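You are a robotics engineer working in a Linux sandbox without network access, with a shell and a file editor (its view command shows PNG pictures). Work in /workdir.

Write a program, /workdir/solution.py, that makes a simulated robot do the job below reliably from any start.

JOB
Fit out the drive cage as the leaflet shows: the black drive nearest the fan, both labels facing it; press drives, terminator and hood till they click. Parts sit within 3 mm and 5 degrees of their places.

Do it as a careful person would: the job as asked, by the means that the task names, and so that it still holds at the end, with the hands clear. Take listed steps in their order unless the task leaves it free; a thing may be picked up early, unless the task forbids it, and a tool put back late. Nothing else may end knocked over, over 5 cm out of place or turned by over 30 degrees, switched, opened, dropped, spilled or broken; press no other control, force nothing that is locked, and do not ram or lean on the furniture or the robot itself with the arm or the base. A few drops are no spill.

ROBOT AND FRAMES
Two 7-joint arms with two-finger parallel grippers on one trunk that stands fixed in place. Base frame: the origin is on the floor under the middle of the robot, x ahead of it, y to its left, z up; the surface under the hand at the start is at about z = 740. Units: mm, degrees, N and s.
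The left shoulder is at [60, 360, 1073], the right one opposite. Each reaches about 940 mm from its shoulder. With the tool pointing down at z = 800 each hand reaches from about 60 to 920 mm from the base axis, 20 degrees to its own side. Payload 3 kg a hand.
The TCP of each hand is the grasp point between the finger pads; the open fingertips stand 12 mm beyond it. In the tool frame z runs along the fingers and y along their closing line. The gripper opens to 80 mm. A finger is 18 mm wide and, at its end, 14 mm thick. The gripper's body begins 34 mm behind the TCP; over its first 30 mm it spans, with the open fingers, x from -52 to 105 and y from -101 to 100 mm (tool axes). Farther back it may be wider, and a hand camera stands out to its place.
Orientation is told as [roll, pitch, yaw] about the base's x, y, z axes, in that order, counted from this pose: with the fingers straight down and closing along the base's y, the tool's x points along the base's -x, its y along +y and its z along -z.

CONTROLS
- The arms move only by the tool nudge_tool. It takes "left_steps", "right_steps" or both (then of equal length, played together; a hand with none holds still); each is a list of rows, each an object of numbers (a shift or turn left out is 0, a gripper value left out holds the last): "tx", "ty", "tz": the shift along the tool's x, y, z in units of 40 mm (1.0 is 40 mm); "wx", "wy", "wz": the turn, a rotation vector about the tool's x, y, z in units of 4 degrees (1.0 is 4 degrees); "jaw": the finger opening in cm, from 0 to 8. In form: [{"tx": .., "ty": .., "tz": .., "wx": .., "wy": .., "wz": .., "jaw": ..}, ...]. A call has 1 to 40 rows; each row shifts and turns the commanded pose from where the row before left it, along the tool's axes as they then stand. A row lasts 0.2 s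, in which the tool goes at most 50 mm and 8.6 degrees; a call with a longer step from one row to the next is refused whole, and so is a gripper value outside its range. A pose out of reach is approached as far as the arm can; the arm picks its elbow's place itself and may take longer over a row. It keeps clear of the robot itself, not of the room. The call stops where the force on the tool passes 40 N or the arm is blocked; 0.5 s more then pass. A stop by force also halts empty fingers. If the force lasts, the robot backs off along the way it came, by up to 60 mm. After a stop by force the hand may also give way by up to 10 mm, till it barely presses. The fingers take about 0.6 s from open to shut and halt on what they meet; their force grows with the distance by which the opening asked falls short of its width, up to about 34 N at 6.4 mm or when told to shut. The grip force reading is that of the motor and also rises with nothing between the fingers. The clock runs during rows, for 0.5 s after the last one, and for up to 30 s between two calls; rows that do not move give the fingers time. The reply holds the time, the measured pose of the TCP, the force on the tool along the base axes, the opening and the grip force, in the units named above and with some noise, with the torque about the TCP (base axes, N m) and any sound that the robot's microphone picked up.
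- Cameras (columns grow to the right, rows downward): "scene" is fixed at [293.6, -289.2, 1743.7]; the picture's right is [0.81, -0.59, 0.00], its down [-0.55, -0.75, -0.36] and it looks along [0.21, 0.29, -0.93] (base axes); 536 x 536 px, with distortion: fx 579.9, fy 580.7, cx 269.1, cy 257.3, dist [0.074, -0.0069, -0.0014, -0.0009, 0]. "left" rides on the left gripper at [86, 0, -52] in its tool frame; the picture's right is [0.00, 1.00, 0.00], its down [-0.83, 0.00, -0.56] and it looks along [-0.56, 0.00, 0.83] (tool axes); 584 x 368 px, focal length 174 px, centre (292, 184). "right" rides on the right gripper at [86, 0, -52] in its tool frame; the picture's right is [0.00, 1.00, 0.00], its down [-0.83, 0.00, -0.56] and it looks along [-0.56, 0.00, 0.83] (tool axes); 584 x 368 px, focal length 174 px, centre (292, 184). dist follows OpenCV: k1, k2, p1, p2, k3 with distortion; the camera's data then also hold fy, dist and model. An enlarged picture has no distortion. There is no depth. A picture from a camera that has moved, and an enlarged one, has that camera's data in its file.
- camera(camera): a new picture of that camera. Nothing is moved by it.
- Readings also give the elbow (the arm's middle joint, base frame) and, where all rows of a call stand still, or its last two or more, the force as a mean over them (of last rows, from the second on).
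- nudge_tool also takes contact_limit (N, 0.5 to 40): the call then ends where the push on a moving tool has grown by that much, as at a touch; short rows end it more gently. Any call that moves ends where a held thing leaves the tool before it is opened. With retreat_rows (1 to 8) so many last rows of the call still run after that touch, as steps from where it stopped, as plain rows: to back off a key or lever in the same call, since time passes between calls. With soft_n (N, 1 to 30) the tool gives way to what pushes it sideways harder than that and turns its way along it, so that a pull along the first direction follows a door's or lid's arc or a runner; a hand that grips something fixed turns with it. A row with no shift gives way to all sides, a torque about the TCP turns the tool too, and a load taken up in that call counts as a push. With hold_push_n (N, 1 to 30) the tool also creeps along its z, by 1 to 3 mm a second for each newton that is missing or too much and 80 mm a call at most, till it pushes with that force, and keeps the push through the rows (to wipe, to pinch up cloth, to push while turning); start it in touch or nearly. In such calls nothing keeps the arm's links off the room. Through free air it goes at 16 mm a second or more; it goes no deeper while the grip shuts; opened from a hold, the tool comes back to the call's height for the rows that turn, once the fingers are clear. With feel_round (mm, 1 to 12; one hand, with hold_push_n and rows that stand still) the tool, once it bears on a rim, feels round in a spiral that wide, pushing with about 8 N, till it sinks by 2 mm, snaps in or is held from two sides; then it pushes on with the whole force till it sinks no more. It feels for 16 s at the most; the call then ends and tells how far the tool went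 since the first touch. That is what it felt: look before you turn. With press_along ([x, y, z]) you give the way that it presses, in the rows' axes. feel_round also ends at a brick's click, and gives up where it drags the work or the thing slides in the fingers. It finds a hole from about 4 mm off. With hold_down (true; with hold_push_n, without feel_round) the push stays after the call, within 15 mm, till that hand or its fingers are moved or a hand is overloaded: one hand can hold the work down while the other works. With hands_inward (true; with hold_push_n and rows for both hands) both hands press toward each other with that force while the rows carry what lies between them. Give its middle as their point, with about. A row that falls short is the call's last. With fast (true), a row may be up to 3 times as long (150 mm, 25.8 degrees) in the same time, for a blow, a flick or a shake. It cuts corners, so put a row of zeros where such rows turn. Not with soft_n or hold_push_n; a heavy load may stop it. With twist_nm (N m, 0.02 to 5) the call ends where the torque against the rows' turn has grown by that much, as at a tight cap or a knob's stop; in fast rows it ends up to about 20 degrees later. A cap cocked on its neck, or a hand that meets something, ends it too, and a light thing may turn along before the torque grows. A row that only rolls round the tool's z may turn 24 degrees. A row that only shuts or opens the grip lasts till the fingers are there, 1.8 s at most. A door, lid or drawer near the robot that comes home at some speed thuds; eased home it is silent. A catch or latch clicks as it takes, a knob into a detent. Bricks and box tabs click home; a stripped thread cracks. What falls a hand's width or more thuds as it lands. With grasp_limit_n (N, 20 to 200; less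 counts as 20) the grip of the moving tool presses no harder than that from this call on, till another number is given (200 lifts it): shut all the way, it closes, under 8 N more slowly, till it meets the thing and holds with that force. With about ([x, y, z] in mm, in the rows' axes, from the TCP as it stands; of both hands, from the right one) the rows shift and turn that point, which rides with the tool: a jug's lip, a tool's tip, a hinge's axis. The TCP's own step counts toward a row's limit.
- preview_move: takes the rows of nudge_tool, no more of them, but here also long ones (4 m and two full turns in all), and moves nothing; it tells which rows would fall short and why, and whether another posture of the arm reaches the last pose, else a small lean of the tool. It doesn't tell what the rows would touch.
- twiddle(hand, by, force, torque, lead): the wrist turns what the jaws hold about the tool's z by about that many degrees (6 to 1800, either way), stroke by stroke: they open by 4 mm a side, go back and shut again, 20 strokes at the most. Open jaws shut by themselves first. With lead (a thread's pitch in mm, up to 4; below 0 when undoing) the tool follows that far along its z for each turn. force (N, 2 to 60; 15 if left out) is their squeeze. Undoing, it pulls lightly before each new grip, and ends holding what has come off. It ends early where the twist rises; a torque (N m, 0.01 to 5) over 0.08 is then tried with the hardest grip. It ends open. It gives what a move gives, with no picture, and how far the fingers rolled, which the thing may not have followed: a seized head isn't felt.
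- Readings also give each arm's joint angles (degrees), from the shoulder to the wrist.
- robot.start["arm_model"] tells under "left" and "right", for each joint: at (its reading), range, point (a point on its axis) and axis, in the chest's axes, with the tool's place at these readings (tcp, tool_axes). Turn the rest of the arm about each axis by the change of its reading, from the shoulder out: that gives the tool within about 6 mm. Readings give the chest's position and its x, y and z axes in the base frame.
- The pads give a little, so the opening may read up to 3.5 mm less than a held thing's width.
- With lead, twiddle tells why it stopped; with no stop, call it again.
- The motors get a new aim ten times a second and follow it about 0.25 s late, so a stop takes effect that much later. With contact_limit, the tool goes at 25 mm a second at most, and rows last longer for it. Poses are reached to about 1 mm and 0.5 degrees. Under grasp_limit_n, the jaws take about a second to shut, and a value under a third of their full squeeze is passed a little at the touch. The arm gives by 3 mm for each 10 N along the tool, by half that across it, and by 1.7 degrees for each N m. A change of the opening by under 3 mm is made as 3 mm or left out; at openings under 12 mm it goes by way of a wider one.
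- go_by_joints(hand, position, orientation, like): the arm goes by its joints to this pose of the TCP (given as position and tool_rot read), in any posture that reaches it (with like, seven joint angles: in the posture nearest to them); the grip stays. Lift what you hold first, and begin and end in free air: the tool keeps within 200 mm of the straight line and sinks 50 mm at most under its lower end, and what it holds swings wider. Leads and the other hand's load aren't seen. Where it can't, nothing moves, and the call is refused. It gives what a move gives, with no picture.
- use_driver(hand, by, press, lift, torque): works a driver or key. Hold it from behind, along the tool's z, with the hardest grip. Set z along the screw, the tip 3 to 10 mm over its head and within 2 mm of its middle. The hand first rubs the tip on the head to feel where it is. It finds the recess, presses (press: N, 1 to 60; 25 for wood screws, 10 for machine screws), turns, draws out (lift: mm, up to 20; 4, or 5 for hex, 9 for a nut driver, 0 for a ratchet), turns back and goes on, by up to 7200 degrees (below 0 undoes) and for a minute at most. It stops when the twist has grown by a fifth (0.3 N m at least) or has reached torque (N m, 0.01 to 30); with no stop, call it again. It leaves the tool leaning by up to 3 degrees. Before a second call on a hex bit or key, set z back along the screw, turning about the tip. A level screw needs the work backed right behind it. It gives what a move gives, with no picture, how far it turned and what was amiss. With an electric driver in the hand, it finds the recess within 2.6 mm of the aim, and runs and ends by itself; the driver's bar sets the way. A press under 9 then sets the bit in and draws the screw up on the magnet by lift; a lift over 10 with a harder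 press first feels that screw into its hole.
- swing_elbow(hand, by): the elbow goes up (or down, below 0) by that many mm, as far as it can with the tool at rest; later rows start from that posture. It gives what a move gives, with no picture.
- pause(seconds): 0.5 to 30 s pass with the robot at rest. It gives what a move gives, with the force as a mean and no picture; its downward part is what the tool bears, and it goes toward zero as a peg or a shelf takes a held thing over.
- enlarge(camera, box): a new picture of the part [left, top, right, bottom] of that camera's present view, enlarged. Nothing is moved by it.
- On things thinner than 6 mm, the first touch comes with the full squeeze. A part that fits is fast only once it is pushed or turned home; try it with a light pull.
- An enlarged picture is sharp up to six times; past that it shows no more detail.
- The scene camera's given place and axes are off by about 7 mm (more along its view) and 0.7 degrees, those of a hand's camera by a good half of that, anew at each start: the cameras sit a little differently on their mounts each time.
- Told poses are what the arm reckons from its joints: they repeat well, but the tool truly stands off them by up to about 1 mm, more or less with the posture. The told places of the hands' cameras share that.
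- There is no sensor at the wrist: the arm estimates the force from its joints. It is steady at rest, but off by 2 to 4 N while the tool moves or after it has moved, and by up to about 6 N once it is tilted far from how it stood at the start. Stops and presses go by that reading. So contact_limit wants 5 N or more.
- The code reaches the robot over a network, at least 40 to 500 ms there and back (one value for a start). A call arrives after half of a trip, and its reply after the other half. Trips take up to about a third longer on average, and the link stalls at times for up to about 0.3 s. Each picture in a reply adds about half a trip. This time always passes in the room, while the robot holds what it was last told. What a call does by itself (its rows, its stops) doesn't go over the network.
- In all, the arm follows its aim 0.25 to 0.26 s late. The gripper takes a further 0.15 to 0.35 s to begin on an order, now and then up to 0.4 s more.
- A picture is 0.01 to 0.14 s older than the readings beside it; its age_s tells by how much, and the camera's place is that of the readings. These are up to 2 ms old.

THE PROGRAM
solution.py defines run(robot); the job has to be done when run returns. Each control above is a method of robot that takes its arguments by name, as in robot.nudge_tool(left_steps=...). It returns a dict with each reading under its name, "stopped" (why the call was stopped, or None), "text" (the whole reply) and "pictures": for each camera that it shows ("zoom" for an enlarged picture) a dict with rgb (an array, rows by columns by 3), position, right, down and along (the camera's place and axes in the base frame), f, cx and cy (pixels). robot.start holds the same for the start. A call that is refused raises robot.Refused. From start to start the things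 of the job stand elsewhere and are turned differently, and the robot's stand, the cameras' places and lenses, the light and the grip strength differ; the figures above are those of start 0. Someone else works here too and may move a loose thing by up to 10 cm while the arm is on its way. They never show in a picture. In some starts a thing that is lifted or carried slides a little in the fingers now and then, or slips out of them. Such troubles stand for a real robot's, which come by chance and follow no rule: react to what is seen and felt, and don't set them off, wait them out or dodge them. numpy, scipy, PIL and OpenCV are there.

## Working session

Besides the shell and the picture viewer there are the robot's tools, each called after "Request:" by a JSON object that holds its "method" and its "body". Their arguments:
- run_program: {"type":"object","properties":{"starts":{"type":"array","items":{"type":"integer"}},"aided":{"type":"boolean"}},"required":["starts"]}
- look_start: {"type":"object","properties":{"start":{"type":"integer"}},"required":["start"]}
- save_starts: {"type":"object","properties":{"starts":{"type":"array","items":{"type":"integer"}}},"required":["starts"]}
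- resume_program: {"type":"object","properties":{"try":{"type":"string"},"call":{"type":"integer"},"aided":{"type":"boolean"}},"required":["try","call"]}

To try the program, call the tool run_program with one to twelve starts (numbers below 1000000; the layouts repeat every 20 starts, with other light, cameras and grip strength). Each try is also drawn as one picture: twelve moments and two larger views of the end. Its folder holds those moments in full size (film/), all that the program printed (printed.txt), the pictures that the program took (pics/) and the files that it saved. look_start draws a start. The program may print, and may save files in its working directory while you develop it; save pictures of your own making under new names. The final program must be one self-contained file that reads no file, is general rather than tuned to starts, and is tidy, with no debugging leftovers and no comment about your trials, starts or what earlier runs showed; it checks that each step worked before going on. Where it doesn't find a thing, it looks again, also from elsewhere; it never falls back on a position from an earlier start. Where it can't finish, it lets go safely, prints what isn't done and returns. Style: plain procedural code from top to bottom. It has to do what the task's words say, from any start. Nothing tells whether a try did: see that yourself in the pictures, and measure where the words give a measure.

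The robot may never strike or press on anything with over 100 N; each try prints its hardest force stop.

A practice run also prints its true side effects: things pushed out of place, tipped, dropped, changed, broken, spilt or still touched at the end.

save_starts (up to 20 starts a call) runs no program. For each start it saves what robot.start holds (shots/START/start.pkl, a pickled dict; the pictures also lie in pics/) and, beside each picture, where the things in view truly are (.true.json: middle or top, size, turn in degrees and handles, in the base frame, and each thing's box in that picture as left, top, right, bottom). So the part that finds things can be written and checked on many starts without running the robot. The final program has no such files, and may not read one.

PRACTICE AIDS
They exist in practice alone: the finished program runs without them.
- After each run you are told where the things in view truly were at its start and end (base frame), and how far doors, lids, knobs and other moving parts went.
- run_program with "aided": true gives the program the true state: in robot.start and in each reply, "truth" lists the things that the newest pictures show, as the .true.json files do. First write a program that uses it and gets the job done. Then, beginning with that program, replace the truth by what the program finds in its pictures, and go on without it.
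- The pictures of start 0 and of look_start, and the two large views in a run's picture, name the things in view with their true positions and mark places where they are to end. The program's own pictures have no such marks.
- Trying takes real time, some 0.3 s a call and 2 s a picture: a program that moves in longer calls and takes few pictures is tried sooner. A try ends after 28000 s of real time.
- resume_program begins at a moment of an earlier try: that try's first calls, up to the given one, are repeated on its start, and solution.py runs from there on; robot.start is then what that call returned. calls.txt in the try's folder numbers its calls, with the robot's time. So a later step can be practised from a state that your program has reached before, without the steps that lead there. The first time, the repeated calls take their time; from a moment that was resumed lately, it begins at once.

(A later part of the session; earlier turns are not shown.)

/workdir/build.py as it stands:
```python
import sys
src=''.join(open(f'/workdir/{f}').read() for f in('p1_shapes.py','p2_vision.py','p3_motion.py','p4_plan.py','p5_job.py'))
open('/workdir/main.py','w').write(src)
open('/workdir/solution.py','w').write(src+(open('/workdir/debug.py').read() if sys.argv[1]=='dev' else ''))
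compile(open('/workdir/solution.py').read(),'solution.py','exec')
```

```bash
cd /workdir && ls && wc -l p*.py hooks.py debug.py build.py && cat p1_shapes.py
```

```text
__pycache__
bak020
build.py
c1.py
c2.py
c3.py
c4.py
c5.py
c6.py
c7.py
crop.py
debug.py
dev.py
e1.py
e2.py
e3.py
ed.py
fit1.py
fit2.py
fit3.py
fit4.py
found_a.pkl
found_b.pkl
geo.py
hooks.py
lg.py
loc.py
lost.pkl
lost.py
main.py
models.py
mont.py
mv.py
o1.txt
o2.txt
ov.py
p1_shapes.py
p2_vision.py
p3_motion.py
p4_plan.py
p5_job.py
pics
r1.py
r2.py
refit.py
rp.py
runs
shots
solution.py
start0
t.py
t2.py
t3.py
t4.py
t5.py
t6.py
tp.py
tp2.py
tp3.py
tp4.py
truth.py
tv.py
tv2.py
tv3.py
v
x1.pkl
x2.pkl
x3.pkl
x4.pkl
  251 p1_shapes.py
  279 p2_vision.py
  240 p3_motion.py
  358 p4_plan.py
  277 p5_job.py
   54 hooks.py
   64 debug.py
    5 build.py
 1528 total
"""Fit out the drive cage: rails, silver drive, black drive, fan, filter, terminator, hood.

Every thing is a small set of bevelled blocks. Its pose is found by laying the edges of these blocks on the
edges in the hand cameras' pictures. Poses are 4 x 4 matrices in the base frame; units are mm, degrees and N.
"""
import functools
import itertools

import cv2
import numpy as np
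from scipy.optimize import least_squares, linear_sum_assignment
from scipy.spatial.transform import Rotation

# ---------------------------------------------------------------------------------------------- poses


def frame(at=(0, 0, 0), angles=(0, 0, 0)):
    pose = np.eye(4)
    pose[:3, :3] = Rotation.from_euler("xyz", angles, degrees=True).as_matrix()
    pose[:3, 3] = at
    return pose


def twist(step):
    """The pose for a shift and a rotation vector."""
    pose = frame(step[:3])
    pose[:3, :3] = Rotation.from_rotvec(step[3:], degrees=True).as_matrix()
    return pose


def untwist(pose):
    return np.r_[pose[:3, 3], Rotation.from_matrix(pose[:3, :3]).as_rotvec(degrees=True)]


def raised(pose, by, up=(0, 0, 1)):
    return frame(np.multiply(by, up)) @ pose


def carry(pose, points):
    return np.asarray(points, float) @ pose[:3, :3].T + pose[:3, 3]


def unit(vectors):
    return vectors / np.maximum(np.linalg.norm(vectors, axis=-1, keepdims=True), 1e-9)


def wrap(angle):
    return (angle + 180) % 360 - 180


def heading(pose):
    return np.degrees(np.arctan2(pose[1, 0], pose[0, 0]))


inv = np.linalg.inv
DOWN = frame(angles=(0, 180, 0))

# --------------------------------------------------------------------------------------------- shapes

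TABLE = 740.0
GREY, SLATE, CREAM, WHITE = (175, 175, 175), (85, 85, 90), (190, 186, 165), (210, 207, 195)
GREEN, STEEL, ORANGE, BLACK = (60, 85, 68), (105, 135, 155), (150, 78, 42), (50, 50, 51)
SILVER, TEAL, NAVY, PAPER = (185, 185, 185), (75, 145, 130), (85, 110, 155), (235, 232, 225)
MESH, BOARD = (120, 121, 124), (48, 115, 66)


def block(x, y, z, colour, bevel=(0, 0, 0, 0), rise=0):
    """A box; over its top `rise` mm the sides at x[0], x[1], y[0] and y[1] draw in by `bevel`."""
    inset = [*(bevel[:2] if x[0] < x[1] else bevel[1::-1]), *(bevel[2:] if y[0] < y[1] else bevel[:1:-1])]
    body = [[*sorted(x), *sorted(y), z[0], z[1] - rise, 0, 0, 0, 0, *colour]]
    return body + ([[*sorted(x), *sorted(y), z[1] - rise, z[1], *inset, *colour]] if rise else [])


def slab(size, z, colour, at=(0, 0)):
    return block(at[0] + np.array([-.5, .5]) * size[0], at[1] + np.array([-.5, .5]) * size[1], z, colour)


def walls(outer, inner, z, colour, at=(0, 0), bevel=0, rise=0):
    (x, y), (a, b), (c, d) = at, np.divide(outer, 2), np.divide(inner, 2)
    blocks = []
    for s in (-1, 1):
        blocks += block((x + s * c, x + s * a), (y - b, y + b), z, colour, (0, bevel, bevel, bevel), rise)
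        blocks += block((x - a, x + a), (y + s * d, y + s * b), z, colour, (bevel, bevel, 0, bevel), rise)
    return blocks


def cage_blocks():
    """The origin is on the table under the middle of the drive well; the fan is towards -y."""
    blocks = slab((220, 178), (0, 6), SLATE, (25, -32)) + slab((111.2, 94), (6, 12), GREEN)
    blocks += walls((117.3, 100), (111.2, 93.8), (6, 144.9), CREAM, bevel=1.3, rise=2)
    blocks += walls((124.2, 107), (116, 99), (133.8, 136.8), CREAM)
    for bay in (-25, 25):
        blocks += walls((64.7, 25.7), (47, 8), (12, 19.2), SLATE, (0, bay + 5.2))
        for s, t in itertools.product((-1, 1), (-1, 1)):
            blocks += block((s * 44.5, s * 55.6), (bay + t * 16.9, bay + t * 19.7), (12, 143.9), SLATE,
                            (0, 0, 1.2, 0), 2)
            blocks += block((s * 44.5, s * 47), (bay + t * 14.4, bay + t * 16.9), (12, 143.9), SLATE,
                            (0, 1.2, 0, 0), 2)
    for s in (-1, 1):
        blocks += block((s * 40.4, s * 43.6), (-50, -93.3), (6, 109.7), SLATE, (1.25, 0, 0, 0), 2)
        for y, bevel in (((-50, -54.6), (0, 1.25)), ((-80.3, -83.5), (1, 1)), ((-90.1, -93.3), (1.25, 0))):
            blocks += block((s * 35.6, s * 40.4), y, (44.7, 109.7), SLATE, (0, 0, *bevel), 2)
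    blocks += block((-40.4, 40.4), (-93.3, -50), (39, 44.7), SLATE)
    blocks += slab((26, 61.8), (6, 11.5), GREEN, (108.2, -87))
    blocks += walls((14.7, 48.9), (8, 42.2), (11.5, 21.5), WHITE, (108.2, -87))
    return blocks + slab((70.3, 13.2), (6, 6.3), WHITE, (0, -108)) + slab((44.2, 8.2), (6, 6.3), WHITE, (108.2, -46.9))


def rail_holder_blocks():
    blocks = slab((210.3, 180), (0, 8.6), STEEL) + block((-103.2, 103.2), (85.4, 89.1), (8.6, 26.9), STEEL)
    for x in (-78.3, -26.1, 26.1, 78.3):
        blocks += walls((14.9, 39.9), (10.1, 35.2), (8.6, 43.2), STEEL, (x, 38.1))
    blocks += walls((87.4, 32.1), (83, 27.7), (8.6, 23.1), STEEL, (-52.2, -50.2))
    return blocks + walls((87.4, 12.6), (83, 8.2), (8.6, 31.1), STEEL, (52.2, -50.2))


def drive_holder_blocks():
    blocks = slab((200, 250.5), (0, 8.2), STEEL) + block((-98.2, 98.2), (120.7, 124.4), (8.2, 26.2), STEEL)
    for y in (24.1, 84.3):
        blocks += walls((109.1, 33.5), (104.2, 28.4), (8.2, 48.7), STEEL, (-30.1, y))
    return blocks + walls((16.7, 51.3), (7.8, 42.6), (8.2, 17.7), STEEL, (72.2, -40.1))


def rail_blocks():
    """The groove opens towards +x."""
    blocks = block((-4, 0), (-13.4, 13.4), (0, 146), ORANGE, (0, 2.2, 1.4, 1.4), 3.6)
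    for s in (-1, 1):
        blocks += block((-4, 4), (s * 13.4, s * 16.5), (0, 127.8), ORANGE, (0, 0, 2, 0), 2.3)
    return blocks


def drive_blocks(colour):
    """The label faces -y; the plug hangs below the origin."""
    return (slab((101.6, 26), (0, 147), colour) + block((-39.1, 39.1), (-13.1, -13), (33.8, 134), PAPER)
            + block((-44, 44), (13, 13.1), (4, 74), BOARD) + slab((46, 7), (-7, 0), BLACK, (0, 5.2)))


def filter_blocks():
    blocks = slab((80, 6), (0, 7), WHITE) + slab((80, 6), (73, 80), WHITE) + slab((29.6, 5.7), (80, 102), WHITE)
    for x, width in ((-36.5, 7), (-11, 2), (11, 2), (36.5, 7)):
        blocks += slab((width, 6), (7, 73), WHITE, (x, 0))
    return blocks + slab((66, 4), (7, 73), MESH)


def solid(blocks):
    """The faces of the blocks as planes, and points along the edges that stand out, with their directions."""
    rows = np.array(blocks, float)
    corners = np.array([[(b[i] + k * (1 - 2 * i) * b[6 + i], b[2 + j] + k * (1 - 2 * j) * b[8 + j], b[4 + k])
                         for k, j, i in itertools.product((0, 1), repeat=3)] for b in rows])
    normals = np.zeros((len(rows), 6, 3))
    for side in range(6):
        normals[:, side, side // 2] = 2 * (side % 2) - 1
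    normals[:, :4, 2] = rows[:, 6:10] / (rows[:, 5] - rows[:, 4])[:, None]
    normals = unit(normals)
    shape = dict(normals=normals, offsets=np.einsum("bfc,bkc->bfk", normals, corners).max(2), colours=rows[:, 10:],
                 low=corners.min((0, 1)), high=corners.max((0, 1)))
    points, along = [], []
    for box, (a, bit) in itertools.product(corners, itertools.product(range(8), (1, 2, 4))):
        edge = box[a | bit] - box[a]
        length = np.linalg.norm(edge)
        if length > 1.2:
            count = max(1, int(length / (1.5 + length / 60)))
            points += [box[a] + edge * (i + .5) / count for i in range(count)]
            along += [edge / length] * count
    points, along = np.array(points), np.array(along)
    u = unit(np.cross(along, (.37, .51, .77)))
    buried = sum(distance(shape, points + .03 * (np.cos(a) * u + np.sin(a) * np.cross(along, u))) < 0
                 for a in np.arange(24) * np.pi / 12)
    return dict(shape, points=points[buried < 12], along=along[buried < 12])


def distance(shape, points):
    """About how far the points lie outside the shape."""
    above = shape["normals"].transpose(1, 0, 2) @ points.T - shape["offsets"].T[:, :, None]
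    return above.max(0).min(0)


@functools.cache
def gripper(opening):
    """The hand with its camera and fingers, in the tool frame; all but the fingers with some room to spare."""
    blocks = (slab((54, 208), (-105, -33), GREY) + block((-57, -25), (-23, 23), (-83, -42), GREY)
              + block((25, 80), (-9, 9), (-108, -67), GREY) + block((69, 113), (-19, 19), (-91, -46), GREY)
              + slab((100, 100), (-250, -105), GREY) + slab((64, 204), (-148, -105), GREY))
    return solid(blocks + finger_blocks(opening, 0))


def finger_blocks(opening, margin):
    blocks = []
    for s in (-1, 1):
        pad = s * (opening / 2 - margin / 3)
        blocks += block((-9 - margin, 9 + margin), (pad, s * (opening / 2 + 14.5 + margin)), (-10, 12 + margin), BLACK)
        blocks += block((-10.5 - margin, 10.5 + margin), (pad + s * 6, s * (opening / 2 + 29 + margin)), (-36, -8), GREY,
                        (0, 0, 0, 13), 16)
    return blocks


SHAPES = {
    "cage": solid(cage_blocks()),
    "rail holder": solid(rail_holder_blocks()),
    "drive holder": solid(drive_holder_blocks()),
    "rail": solid(rail_blocks()),
    "silver drive": solid(drive_blocks(SILVER)),
    "black drive": solid(drive_blocks(BLACK)),
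    "fan": solid(slab((80.4, 25.2), (0, 79.3), BLACK) + slab((29.8, 10.9), (79.3, 101.5), BLACK)),
    "filter": solid(filter_blocks()),
    "terminator": solid(slab((15, 47.1), (0, 30.6), TEAL) + slab((5.7, 39.7), (-6.2, 0), SILVER)),
    "hood": solid(walls((124, 106.8), (118, 100.8), (0, 32), NAVY) + slab((124, 106.8), (32, 34.3), NAVY)
                  + slab((58.2, 11.8), (34.3, 53.6), BLACK)),
}


STOCK = {
    "rail holder": {**{f"rail {i + 1}": frame((x, 38.1, 9.6), (0, 0, 180 * (x > 0)))
                       for i, x in enumerate((-78.3, -26.1, 26.1, 78.3))},
                    "fan": frame((-52.2, -50.2, 9.6)), "filter": frame((52.2, -50.2, 9.6))},
    "drive holder": {"silver drive": frame((-30.1, 84.3, 17.6)), "black drive": frame((-30.1, 24.1, 17.6)),
                     "terminator": frame((72.2, -40.1, 19.4)), "hood": frame((-30, -65, 9.4))},
}


def joined(pieces):
    """One shape made of several, each with its pose."""
    normals = [shape["normals"] @ pose[:3, :3].T for shape, pose in pieces]
    points = np.concatenate([carry(pose, shape["points"]) for shape, pose in pieces])
    return dict(normals=np.concatenate(normals), points=points, low=points.min(0), high=points.max(0),
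                offsets=np.concatenate([shape["offsets"] + n @ pose[:3, 3] for n, (shape, pose) in zip(normals, pieces)]),
                along=np.concatenate([shape["along"] @ pose[:3, :3].T for shape, pose in pieces]),
                colours=np.concatenate([shape["colours"] for shape, _ in pieces]))


def kind(name):
    return name.rstrip(" 1234")


def shape_of(name):
    return SHAPES[kind(name)]


def standing(pose, height=TABLE):
    """The pose, set upright at this height."""
    return frame((*pose[:2, 3], height), (0, 0, heading(pose)))


def middle_of(shape):
    return (shape["low"] + shape["high"]) / 2


def outline(name, pose):
    """The corners of the box round a thing."""
    return carry(pose, list(itertools.product(*zip(shape_of(name)["low"], shape_of(name)["high"]))))
```

```bash
cd /workdir && cat p2*.py
```

```text
# --------------------------------------------------------------------------------------------- vision


def tint(colours):
    return np.log((colours[..., ::2] + 14) / (colours[..., 1:2] + 14))


def prepare(shot, pose, screen):
    """A picture with its gradients. `screen` lists the shapes, with poses, that ride in front of the camera."""
    image = cv2.GaussianBlur(shot["rgb"].astype(np.float32), (0, 0), .8)
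    slopes = [cv2.Sobel(image, -1, *axis, scale=1 / 8) for axis in ((1, 0), (0, 1))]
    grain = np.percentile(np.sqrt((slopes[0] ** 2 + slopes[1] ** 2).mean(2)), 35)
    faint = .008 * cv2.GaussianBlur(image.mean(2), (0, 0), 2) + 1.7 * np.float32(grain) + .1
    return dict(rgb=shot["rgb"], slopes=slopes, faint=faint, tint=tint(image), pose=pose, screen=screen, f=shot["f"],
                centre=np.array([shot["cx"], shot["cy"]]) - .5, size=np.array(shot["rgb"].shape[1::-1]))


def project(picture, points):
    local = carry(inv(picture["pose"]), points)
    return picture["centre"] + picture["f"] * local[..., :2] / np.maximum(local[..., 2:], 1)


def rays_through(picture, pixels):
    return unit(np.c_[(pixels - picture["centre"]) / picture["f"], np.ones(len(pixels))]) @ picture["pose"][:3, :3].T


def sample(image, pixels):
    return cv2.remap(image, pixels.astype(np.float32), None, cv2.INTER_LINEAR, borderMode=cv2.BORDER_CONSTANT)


def cast(scene, origin, rays):
    """How far each ray goes into the scene, and the colour and normal of the face that it meets."""
    depth, face = np.full(len(rays), np.inf), np.full((len(rays), 6), np.nan)
    for shape, pose in scene:
        middle = carry(pose, middle_of(shape)) - origin
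        radius = np.linalg.norm(shape["high"] - shape["low"]) / 2
        near = np.flatnonzero(np.linalg.norm(np.cross(rays, middle), axis=1) < radius)
        normals = shape["normals"] @ pose[:3, :3].T
        gap = (shape["offsets"] + normals @ (pose[:3, 3] - origin)).astype(np.float32)
        slope = (normals @ rays[near].T + 1e-9).astype(np.float32)
        length = gap[:, :, None] / slope
        entries = np.where(slope < 0, length, 0)
        enter, leave = entries.max(1), np.where(slope < 0, np.inf, length).min(1)
        enter[(enter > leave) | (enter <= 0)] = np.inf
        hit = np.flatnonzero(enter.min(0) < depth[near])
        first = enter[:, hit].argmin(0)
        depth[near[hit]] = enter[first, hit]
        face[near[hit]] = np.c_[shape["colours"][first], normals[first, entries[first, :, hit].argmax(1)]]
    return depth, face


def edges_in(picture, shape, pose, scene):
    """The edge points that should show: place, pixel, normal in the picture, the colours on both sides, weight."""
    eye, scene = picture["pose"][:3, 3], scene + picture["screen"] + [(shape, pose)]
    points, along = carry(pose, shape["points"]), shape["along"] @ pose[:3, :3].T
    pixels = project(picture, points)
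    tangent = project(picture, points + along) - pixels
    span = np.linalg.norm(points - eye, axis=1)
    square = np.minimum(np.linalg.norm(tangent, axis=1) * span / picture["f"], 1)
    keep = np.flatnonzero((np.abs(pixels - picture["size"] / 2) < picture["size"] / 2 - 4).all(1) & (square > .1))
    keep = keep[np.linspace(0, len(keep) - 1, min(len(keep), 2200)).astype(int)]
    keep = keep[cast(scene, eye, unit(points[keep] - eye))[0] > span[keep] - .3]
    normal = unit(tangent[keep]) @ [[0, 1], [-1, 0]]
    beside = (pixels[keep] + np.multiply.outer((-2, -.3, .3, 2), normal)).reshape(-1, 2)
    faces = cast(scene, eye, rays_through(picture, beside))[1].reshape(4, len(keep), 6)
    change = (np.abs(np.diff(np.log(faces[..., :3] + 14), axis=0)).mean(2)
              + .2 * np.linalg.norm(np.diff(faces[..., 3:], axis=0), axis=2))
    own, crowd = np.nan_to_num(change[1], nan=.5) + .03, np.nan_to_num(change[::2]).sum(0)
    weight = square[keep] * np.clip(own / .5, .3, 1) * own / (own + 2 * crowd)
    return points[keep], pixels[keep], normal, faces[::3, :, :3], weight


def matches(picture, pixels, normal, colours, reach):
    """The clearest fitting edges of the picture across each point: their offsets in pixels and their strengths."""
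    offsets = np.arange(-reach, reach + 1.)
    tangent = normal @ [[0, 1], [-1, 0]]
    spots = pixels[:, None] + offsets[:, None] * normal[:, None]
    gx, gy = (sum(sample(s, spots + k * tangent[:, None]) for k in (-1.5, 0, 1.5)) / 3 for s in picture["slopes"])
    across, along = (gx * v[:, :1, None] + gy * v[:, 1:, None] for v in (normal, tangent))
    size = np.sqrt((across ** 2).mean(2))
    clear = np.maximum(size - 1.5 * np.sqrt((along ** 2).mean(2)), 0) ** 2
    strength = clear / (clear + sample(picture["faint"], spots) ** 2 + 1e-6)
    step = np.nan_to_num((colours[1] - colours[0]) / (colours.mean((0, 2))[:, None] + 14))
    agree = (unit(across) * unit(step)[:, None]).sum(2)
    strength *= 1 - np.clip(np.linalg.norm(step, axis=1, keepdims=True) - .7, 0, .7) * np.clip(.3 - agree, 0, 1)
    for side, wanted in zip((-2.5, 2.5), tint(colours)):
        miss = np.linalg.norm(sample(picture["tint"], spots + side * normal[:, None]) - wanted[:, None], axis=2)
        allowed = .3 + .3 * np.linalg.norm(wanted, axis=1, keepdims=True)
        strength *= .3 + .7 / (1 + np.nan_to_num(miss / allowed) ** 6)
    before, peak, after = size[:, :-2], size[:, 1:-1], size[:, 2:]
    strength = strength[:, 1:-1] * (peak > before) * (peak >= after)
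    place = offsets[1:-1] + np.clip((after - before) / np.maximum(4 * peak - 2 * after - 2 * before, 1e-9), -.5, .5)
    best = np.argsort(-strength, axis=1)[:, :6]
    return np.take_along_axis(place, best, 1), np.take_along_axis(strength, best, 1)


def fit(shape, guess, pictures, scene, spread, axes=None):
    """Lay the shape's edges on those of the pictures; gives the pose and the share of edges found.

    `spread` is the doubt about the guess, as three shifts and three turns in the frame `axes`.
    """
    if axes is None:
        axes = guess @ frame(middle_of(shape))
    spread, total, share = np.array(spread, float), np.zeros(6), 0
    for scale in (1, .2, .05):
        moved = [axes @ twist(total + nudge) @ inv(axes) for nudge in np.r_[np.zeros((1, 6)), np.diag(spread) / 100]]
        parts = []
        for picture in pictures:
            points, pixels, normal, colours, weight = edges_in(picture, shape, moved[0] @ guess, scene)
            if len(points):
                rate = np.stack([((project(picture, carry(m @ inv(moved[0]), points)) - pixels) * normal).sum(1) * 100
                                 for m in moved[1:]], 1)
                reach = int(np.clip(2.5 * scale * np.linalg.norm(rate, axis=1).max(), 7, 70))
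                places, strengths = matches(picture, pixels, normal, colours, reach)
                grain = np.maximum(.3 * picture["f"] / np.linalg.norm(points - picture["pose"][:3, 3], axis=1), 1)
                parts.append((rate / grain[:, None], weight, places / grain[:, None], strengths))
        if sum(part[1].sum() for part in parts) < 6:
            return guess, 0
        change, share = best_change(*map(np.concatenate, zip(*parts)), total / spread, scale)
        total += change * spread
    return axes @ twist(total) @ inv(axes) @ guess, share


def best_change(rate, weight, places, strengths, gone, scale):
    """The change of pose, in units of its doubt, that puts most points on edges: drawn by lot, then refined."""
    def agreement(changes, width, rows=slice(None)):
        miss = places[rows] - (changes @ rate[rows].T)[:, :, None]
        return strengths[rows] * np.exp(-.5 * (miss / width) ** 2), miss

    def share(changes, width, rows=slice(None)):
        return agreement(changes, width, rows)[0].max(2) @ weight[rows] / weight[rows].sum()

    # Points that alone pin down some direction count for more than those of a long edge.
    leverage = (rate @ inv((rate.T * weight) @ rate / weight.sum() + np.eye(6) / 20) * rate).sum(1)
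    weight = weight * np.sqrt(leverage + .5)
    width = max(1.5, .18 * scale * np.linalg.norm(rate, axis=1).mean())
    changes = np.zeros((1, 6))
    if scale > .1:
        drawn = np.random.default_rng(0).normal(size=(int(2000 * scale), 6)) * scale
        merit = share(drawn, width, slice(None, None, 1 + len(rate) // 200))
        changes = np.r_[changes, drawn[np.argsort(-merit)[:int(4 + 16 * scale)]]]
    for width in np.r_[np.geomspace(width, 1, 8), .9, .9]:
        pull, miss = agreement(changes, width)
        trust = pull * (weight * 120 / weight.sum() / width ** 2)[:, None] / (pull.sum(2, keepdims=True) + .2)
        normal = (rate.T * trust.sum(2)[:, None]) @ rate + np.eye(6)
        changes += np.linalg.solve(normal, ((trust * miss).sum(2) @ rate - changes - gone)[:, :, None])[:, :, 0]
    shares = share(changes, 1.2)
    best = np.argmax(shares - .003 * ((changes + gone) ** 2).sum(1))
    return changes[best], shares[best]


def search(shape, height, picture, around, radius, count):
    """Likely poses of an upright shape with its origin at this height, by its level edges as seen from above."""
    above = np.array([0, 0, 1e4])
    span = np.linalg.norm(shape["points"] - above, axis=1)
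    top = np.flatnonzero((cast([(shape, np.eye(4))], above, unit(shape["points"] - above))[0] > span - 3)
                         & (np.abs(shape["along"][:, 2]) < .01))
    top = top[np.linspace(0, len(top) - 1, min(len(top), 200)).astype(int)]
    points, lengthwise = shape["points"][top], np.abs(shape["along"][top, 0]) > .5
    extent = np.linalg.norm(points[:, :2], axis=1).max()
    cell = np.clip(extent / 55, 1.2, 2.5)
    inner, rim = int(radius / cell), int(extent / cell) + 2
    grid = np.stack(np.meshgrid(*[np.arange(-inner - rim, inner + rim + 1) * cell] * 2), 2) + around[:2]
    levels = np.round(points[:, 2] / 3).astype(int)
    layers = {}
    for level in set(levels):
        spots = project(picture, np.dstack([grid, np.full(grid.shape[:2], height + 3. * level)]))
        gx, gy = (sample(s, spots) for s in picture["slopes"])
        dx, dy = (gx * d[..., :1] + gy * d[..., 1:] for d in np.gradient(spots, axis=(1, 0)))
        turn, power = ((dx + 1j * dy) ** 2).sum(2), (gx ** 2 + gy ** 2).mean(2)
        clear = power / (power + 4 * sample(picture["faint"], spots) ** 2 + 1e-6)
        layers[level] = (clear * turn / (np.abs(turn) + 1e-12)).astype(np.complex64)
    found = []
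    for yaw in np.arange(0, 360, 3):
        score, answers = np.zeros((2 * inner + 1,) * 2, np.float32), {}
        for level, layer in layers.items():
            aligned = (layer * np.complex64(np.exp(-2j * np.radians(yaw)))).real
            for flag in (False, True):
                answer = np.maximum(-aligned if flag else aligned, 0)
                answers[level, flag] = cv2.dilate(answer * answer * answer, np.ones((3, 3)))
        shifts = np.round(carry(frame(angles=(0, 0, yaw)), points)[:, :2] / cell).astype(int) + rim
        for (x, y), level, flag in zip(shifts, levels, lengthwise):
            score += answers[level, flag][y:y + len(score), x:x + len(score)]
        score = cv2.GaussianBlur(score, (0, 0), .8)
        for y, x in np.argwhere((score == cv2.dilate(score, np.ones((9, 9)))) & (score > .6 * score.max())):
            found.append((score[y, x], yaw, *grid[y + rim, x + rim]))
    poses = []
    for _, yaw, x, y in sorted(found, reverse=True):
        if all(np.hypot(*(pose[:2, 3] - (x, y))) > 10 or abs(wrap(heading(pose) - yaw)) > 15 for pose in poses):
            poses.append(frame((x, y, height), (0, 0, yaw)))
        if len(poses) == count:
            break
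    return poses


def likeness(picture, colours, scene):
    """At half size: how much more each pixel looks like each colour than like the known scene; the scene's depth."""
    image = np.log(cv2.resize(picture["rgb"].astype(np.float32), None, None, .5, .5, cv2.INTER_AREA) + 14)
    rays = rays_through(picture, np.argwhere(image[..., 0])[:, ::-1] * 2 + .5)
    hits = [cast(scene + picture["screen"], picture["pose"][:3, 3], some) for some in np.array_split(rays, 8)]
    depth, face = (np.concatenate(part).reshape(*image.shape[:2], -1) for part in zip(*hits))
    bare = np.isinf(depth[..., 0])
    face[bare] = (*GREY, 0, 0, 1)
    image -= np.median(image[bare], 0) - np.log(np.add(GREY, 14))

    def odds(colour, shade):
        wanted = np.log(colour + 14)
        miss, doubt = image - wanted, .025 + .2 * wanted.std(-1)
        return np.exp(-.5 * ((miss.mean(2) - shade) / .35) ** 2 - .5 * (miss.std(2) / doubt) ** 2)

    known, maps = odds(face[..., :3], .55 * face[..., 5] - .5) + .05, []
    for colour in colours:
        expected = cv2.dilate((face[..., :3] == colour).all(2).astype(np.uint8), np.ones((3, 3)))
        maps.append(np.minimum(.6 - known / (odds(colour, -.1) + known), 1 - expected))
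    return np.array(maps), depth[..., 0]


def skin(shape, rng):
    """Points spread over a shape's faces, counted from its middle, with their colours and normals."""
    size, samples = shape["high"] - shape["low"], []
    for way in np.r_[np.eye(3), -np.eye(3)]:
        rays = unit(size * rng.uniform(-.5, .5, (int(70 / abs(size @ way) / (1 / size).sum()) + 3, 3)) - 3e3 * way)
        depth, face = cast([(shape, np.eye(4))], middle_of(shape) + 3e3 * way, rays)
        met = np.isfinite(depth)
        samples.append(np.c_[3e3 * way + rays[met] * depth[met, None], face[met]])
    return np.split(np.concatenate(samples), 3, axis=1)


def locate(shape, pictures, scene, around, radius, count):
    """Likely poses of a shape that may lie anyhow: those at which it covers blots of its colours in all pictures."""
    rng, half = np.random.default_rng(0), (shape["high"] - shape["low"]) / 2
    points, colours, normals = skin(shape, rng)
    colours, paint, counts = np.unique(colours, axis=0, return_inverse=True, return_counts=True)
    ring = np.array([p for p in itertools.product((-1, -.6, 0, .6, 1), repeat=3) if (np.abs(p) == 1).sum() == 2])
    ring = ring * half + np.trunc(ring) * 5
    views = [(picture, *likeness(picture, colours, scene)) for picture in pictures]

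    def read(picture, maps, depth, spots, layer=0):
        x, y = np.moveaxis(np.round(project(picture, spots) / 2 - .25).astype(int), -1, 0)
        inside = (x >= 0) & (y >= 0) & (x < depth.shape[1]) & (y < depth.shape[0])
        x, y, span = x * inside, y * inside, np.linalg.norm(spots - picture["pose"][:3, 3], axis=-1)
        return maps[layer, y, x] * inside * (depth[y, x] > span - 3)

    def merit(states):
        axes = Rotation.from_rotvec(states[:, 3:]).as_matrix()
        spots, beside = (local @ axes.transpose(0, 2, 1) + states[:, None, :3] for local in (points, ring))
        total = -np.maximum(TABLE - 1 - spots[..., 2], 0).max(1) / 10
        for picture, maps, depth in views:
            eye = (picture["pose"][:3, 3] - states[:, None, :3]) @ axes
            facing = np.maximum(unit(eye[:, 0]) @ normals.T, 0)
            ends = [(side * half - eye) / (ring - eye) for side in (-1, 1)]
            outside = np.minimum(*ends).max(2) > np.maximum(*ends).min(2)
            total += (read(picture, maps, depth, spots, paint.ravel()) * facing).sum(1) / 50
            total -= (read(picture, np.maximum(maps.max(0), 0)[None], depth, beside) * outside).sum(1) / 40
        return total

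    cloud, odds = rng.uniform((-radius, -radius, 0), (radius, radius, 200), (300000, 3)) + (*around[:2], TABLE), 0
    for picture, maps, depth in views:
        blots = cv2.blur(maps[counts > len(points) / 8].max(0), (3, 3))
        too_wide = np.ones([int(np.median(half) * picture["f"] / 250) + 6] * 2)
        odds += read(picture, (blots - cv2.morphologyEx(blots, cv2.MORPH_OPEN, too_wide).clip(0))[None], depth, cloud)
    odds = odds.clip(0) ** 3 + 1e-9
    states = np.c_[rng.choice(cloud, 1500, p=odds / odds.sum()), Rotation.from_quat(rng.normal(size=(1500, 4))).as_rotvec()]
    merits = merit(states)
    for step in np.geomspace(18, 1.5, 90):
        change = rng.normal(size=states.shape) * rng.uniform(0, 1.2 * step, (len(states), 1))
        turns = Rotation.from_rotvec(change[:, 3:] * 1.3 / np.linalg.norm(half)) * Rotation.from_rotvec(states[:, 3:])
        tried = np.c_[states[:, :3] + change[:, :3], turns.as_rotvec()]
        scores = merit(tried)
        states, merits = np.where((scores > merits)[:, None], tried, states), np.maximum(scores, merits)
        keep = np.argsort(-merits)[:int(len(merits) * .97) + 3]
        states, merits = states[keep], merits[keep]
    best = []
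    for state in states:
        if len(best) < count and all(np.linalg.norm((state - other)[:3]) > 15 for other in best):
            best.append(state)
    return [twist(np.r_[state[:3], np.degrees(state[3:])]) @ frame(-middle_of(shape)) for state in best]
```

```bash
cd /workdir && cat p3*.py
```

```text
# --------------------------------------------------------------------------------------------- motion

NOW = {}  # the robot and its latest readings
ARMS = {"left": dict(side=1), "right": dict(side=-1)}
OTHER = {"left": "right", "right": "left"}
WORLD = {}  # the pose of each thing that is not in a hand
BASE = {}  # for each part, the holder or cage that it stands on, or None
CLICKED = set()


class Trouble(Exception):
    """A step did not go as planned."""


def call(control, **arguments):
    try:
        reply = getattr(NOW["robot"], control)(**arguments)
    except NOW["robot"].Refused as refusal:
        raise Trouble(f"{control} was refused: {refusal}") from refusal
    NOW.update(reply)
    NOW["clicks"] += any(sound in str(reply.get("heard")) for sound in ("snap", "click"))
    return reply


def tool(hand):
    return frame(NOW[hand + "_position"], NOW[hand + "_tool_rot"]) @ DOWN


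def pose_of(base):
    return WORLD[base] if base else np.eye(4)


def camera_pose(shot):
    pose = frame(shot["position"])
    pose[:3, :3] = Rotation.from_matrix(np.transpose([shot["right"], shot["down"], shot["along"]])).as_matrix()
    return pose


def wake(robot):
    NOW.update(robot.start, robot=robot, clicks=0)
    WORLD.clear()
    BASE.clear()
    CLICKED.clear()
    for hand, arm in ARMS.items():
        shot = robot.start["pictures"][hand]
        shoulder = NOW["chest position"] + np.dot(robot.start["arm_model"][hand]["point"][0], NOW["chest axes"])
        arm.update(aim=tool(hand), shoulder=shoulder, camera=inv(tool(hand)) @ camera_pose(shot), mount=np.eye(4),
                   lens={key: shot[key] for key in ("f", "cx", "cy")}, size=np.array(shot["rgb"].shape[1::-1]),
                   held=None, lost=None)
    NOW["wall"] = ARMS["right"]["shoulder"][1] - 190  # the y beyond which the room is not taken to be free


def posture(hand, pose):
    """The arm at this tool pose, elbow up: elbow, wrist, the span from shoulder to wrist and the wrist's angles."""
    shoulder, axis = ARMS[hand]["shoulder"], pose[:3, 2]
    forearm = unit(pose[:3, 3] - shoulder)
    for _ in range(4):
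        out = unit(forearm - axis * (forearm @ axis))
        wrist = pose[:3, 3] - 207 * axis - 88 * out
        span, way = np.linalg.norm(wrist - shoulder), unit(wrist - shoulder)
        near, up = (span ** 2 + 326.6 ** 2 - 392.8 ** 2) / (2 * span), unit((0, 0, 1) - way * way[2])
        elbow = shoulder + near * way + np.sqrt(max(326.6 ** 2 - near ** 2, 0)) * up
        forearm = unit(wrist - elbow - 82 * up)
    roll, bend = np.degrees(np.arccos(np.clip([unit(np.cross(forearm, axis)) @ np.cross(up, way), forearm @ axis], -1, 1)))
    turn = -ARMS[hand]["side"] * np.degrees(np.arctan2(out @ pose[:3, 1], -out @ pose[:3, 0]))
    return elbow, wrist, span, (roll, bend, turn)


def within_reach(hand, pose, span=706):
    """The pose, drawn level towards the shoulder as far as the arm needs."""
    for _ in range(3):
        inward = unit((ARMS[hand]["shoulder"] - pose[:3, 3]) * (1, 1, 0))
        pose = frame(inward * max(posture(hand, pose)[2] - span, 0)) @ pose
    return pose


def stance(hand, pose):
    """Position, roll, pitch and yaw, with the yaw counted within the wrist's range."""
    roll, pitch, yaw = Rotation.from_matrix((pose @ DOWN)[:3, :3]).as_euler("xyz", degrees=True)
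    x, y, _ = pose[:3, 3] - ARMS[hand]["shoulder"]
    middle = np.degrees(np.arctan2(y, x)) - 45 * ARMS[hand]["side"]
    return np.r_[pose[:3, 3], roll, pitch, middle + wrap(yaw - middle)]


def line(hand, start, goal, step=40, eased=True):
    """Poses one row apart from `start` to `goal`."""
    a, b = stance(hand, start), stance(hand, goal)
    rows = max(np.linalg.norm((b - a)[:3]) / step, np.abs(b - a)[3:].sum() / 7.5)
    count = int(rows) + (3 if eased and rows > .3 else 1)
    pace = np.minimum(np.minimum(np.arange(count) + 1, count - np.arange(count)), 3 if eased else 1) / 3
    return [frame(s[:3], s[3:]) @ DOWN for s in a + np.outer(np.cumsum(pace) / pace.sum(), b - a)]


def follow(hand, poses, jaw=None, **options):
    """Take the tool through poses that are one row apart; tells why it stopped, if it did."""
    arm = ARMS[hand]
    for first in range(0, len(poses), 40):
        batch = poses[first:first + 40]
        steps = [untwist(inv(a) @ b) / (40, 40, 40, 4, 4, 4) for a, b in zip([arm["aim"]] + batch, batch)]
        rows = [dict(zip(("tx", "ty", "tz", "wx", "wy", "wz"), step.tolist())) for step in steps]
        if jaw is not None:
            rows[0]["jaw"] = min(jaw / 10, 8)
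        stopped = call("nudge_tool", **{hand + "_steps": rows}, **options)["stopped"]
        arm["aim"] = tool(hand) if stopped else batch[-1]
        if arm["held"] and NOW[hand + "_width"] < arm["width"] - 2:
            name = arm["held"]
            WORLD[name] = pose_of(BASE[name]) @ arm["origin"]
            arm.update(held=None, lost=(name, tool(hand) @ arm["grip"]))
            raise Trouble(f"the {name} slipped out of the fingers")
        if stopped:
            return stopped
    return None


def glide(hand, poses, jaw=None):
    """A move through free air, which has to arrive."""
    stopped = follow(hand, poses, jaw)
    miss = untwist(inv(poses[-1]) @ tool(hand))
    if np.linalg.norm(miss[:3]) > 2.5 or np.linalg.norm(miss[3:]) > 1.5:
        ARMS[hand]["aim"] = tool(hand)
    if stopped or np.linalg.norm(miss[:3]) > 8 or np.linalg.norm(miss[3:]) > 4:
        raise Trouble(f"the {hand} arm did not arrive ({stopped or 'out of reach'})")


def move(hand, goal, step=40, jaw=None):
    glide(hand, line(hand, ARMS[hand]["aim"], goal, step), jaw)


def creep(hand, by, limit, up=(0, 0, 1)):
    """A straight move up or down, slowest near both ends, that ends at a push of `limit`; tells whether it did."""
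    start, way = ARMS[hand]["aim"], [0]
    while way[-1] < abs(by):
        way.append(min(way[-1] + (4.9 if 26 < way[-1] < abs(by) - 18 else 2.2), abs(by)))
    stopped = follow(hand, [raised(start, np.sign(by) * gone, up) for gone in way[1:]], contact_limit=limit)
    if "row's line" in str(stopped):
        ARMS[hand]["aim"] = raised(start, (tool(hand) - start)[:3, 3] @ up, up)
    return bool(stopped)


def descend(hand, goal):
    """Level to above the goal, then down to it; nothing may be in the way."""
    drop = max(ARMS[hand]["aim"][2, 3] - goal[2, 3], 0)
    move(hand, raised(goal, drop), 15)
    if drop > 0 and creep(hand, -drop, 8):
        move(hand, raised(ARMS[hand]["aim"], 8))
        raise Trouble(f"the {hand} hand met something on its way down")


def settle(hand, goal, tip):
    """Bring the point `tip` of the tool frame onto its place at `goal`, by the running mean of the arm's misses."""
    for count in (1, 2, 3):
        miss = carry(goal, tip) - carry(tool(hand), tip)
        if np.linalg.norm(miss[:2]) < .4 and abs(miss[2]) < 1:
            return
        move(hand, frame(miss / max(count - .5, 1)) @ ARMS[hand]["aim"])


def bear(hand, force):
    """Shift the aim by as much as the arm gives, so that the force on the tool comes close to this one."""
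    axes, aim = tool(hand)[:3, :3], ARMS[hand]["aim"]
    shift = axes @ ((NOW[hand + "_force"] - force) @ axes * (.13, .13, .29))
    follow(hand, [frame(shift * part) @ aim for part in (.5, 1, 1, 1, 1)])


def jaws(hand, opening):
    follow(hand, [ARMS[hand]["aim"]], opening)
    follow(hand, [ARMS[hand]["aim"]] * 2)
    return NOW[hand + "_width"]


def aloft(pose, load=None):
    """The pose, raised so that the hand and its load (name and grip) pass over all things."""
    points = gripper(80)["points"] if load is None else np.r_[gripper(80)["points"], outline(*load)]
    top = max([outline(name, place)[:, 2].max() for name, place in WORLD.items()] + [TABLE + 165])
    return raised(pose, max(top + 22 - carry(pose, points)[:, 2].min(), 0))


def load_of(hand):
    return (ARMS[hand]["held"], ARMS[hand]["grip"]) if ARMS[hand]["held"] else None


def straighten(hand):
    """Turns of the hand draw the elbow aside; bring it back to the top, with the tool where it is."""
    joints, (x, y, _) = np.array(NOW[hand + "_joint angles"]), tool(hand)[:3, 3] - ARMS[hand]["shoulder"]
    if abs(joints[2]) > 15:
        joints[[0, 2]] = np.degrees(np.arctan2(y, x)), 0
        call("go_by_joints", hand=hand, position=NOW[hand + "_position"], orientation=NOW[hand + "_tool_rot"],
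             like=joints.tolist())
        ARMS[hand]["aim"] = tool(hand)


def travel(hand, goal, jaw=None):
    """Up and across to above the goal, with the other arm out of the way. Empty fingers take the opening."""
    start, load = ARMS[hand]["aim"], load_of(hand)
    if not np.allclose(goal, parking(hand)):
        park(OTHER[hand])
    up = within_reach(hand, aloft(start, load))
    path = [] if np.allclose(start, up, atol=.5) else line(hand, start, up)
    if not load:
        if path:
            glide(hand, path)
        straighten(hand)
        path = []
    for pose in line(hand, up, aloft(goal, load), 36):
        path += line(hand, ([ARMS[hand]["aim"]] + path)[-1], within_reach(hand, aloft(pose, load)), 48, False)
    glide(hand, path, None if load else jaw)
    if not load:
        straighten(hand)


def parking(hand):
    """The left hand waits out to its side, the right one short of the wall."""
    shoulder = ARMS[hand]["shoulder"]
    aside = 280 if hand == "left" else NOW["wall"] + 190 - shoulder[1]
    return frame(shoulder + (0, 0, 77), (0, 0, np.degrees(np.arcsin(aside / 480)))) @ frame((480, 0, 0)) @ DOWN


def park(hand):
    if np.linalg.norm((ARMS[hand]["aim"] - parking(hand))[:3, 3]) > 20:
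        travel(hand, parking(hand))


def clearance(hand, pose, opening, things):
    """The least gap between the hand or forearm at this pose and the table, the wall, the leaflet or the things."""
    body = gripper(opening)
    elbow, wrist = posture(hand, pose)[:2]
    forearm = wrist + np.outer(np.linspace(0, 1, 9), elbow - wrist)
    points = carry(pose, body["points"][::3])
    bounds = np.array([(0, 0, 1), (0, 1, 0), (-.81, 0, .58)])
    limits = (bounds * (NOW["back"], NOW["wall"], TABLE)).sum(1)
    gap = (np.minimum((carry(pose, body["points"]) @ bounds.T).min(0), (forearm @ bounds.T).min(0) - 65) - limits).min()
    for name, place in things.items():
        shape = shape_of(name)
        if gap > 0 and np.linalg.norm(place[:2, 3] - pose[:2, 3]) < 450:
            gap = min(gap, distance(shape, carry(inv(place), points)).min(),
                      distance(shape, carry(inv(place), forearm)).min() - 65,
                      distance(body, carry(inv(pose) @ place, shape["points"][::2])).min())
    return gap
```

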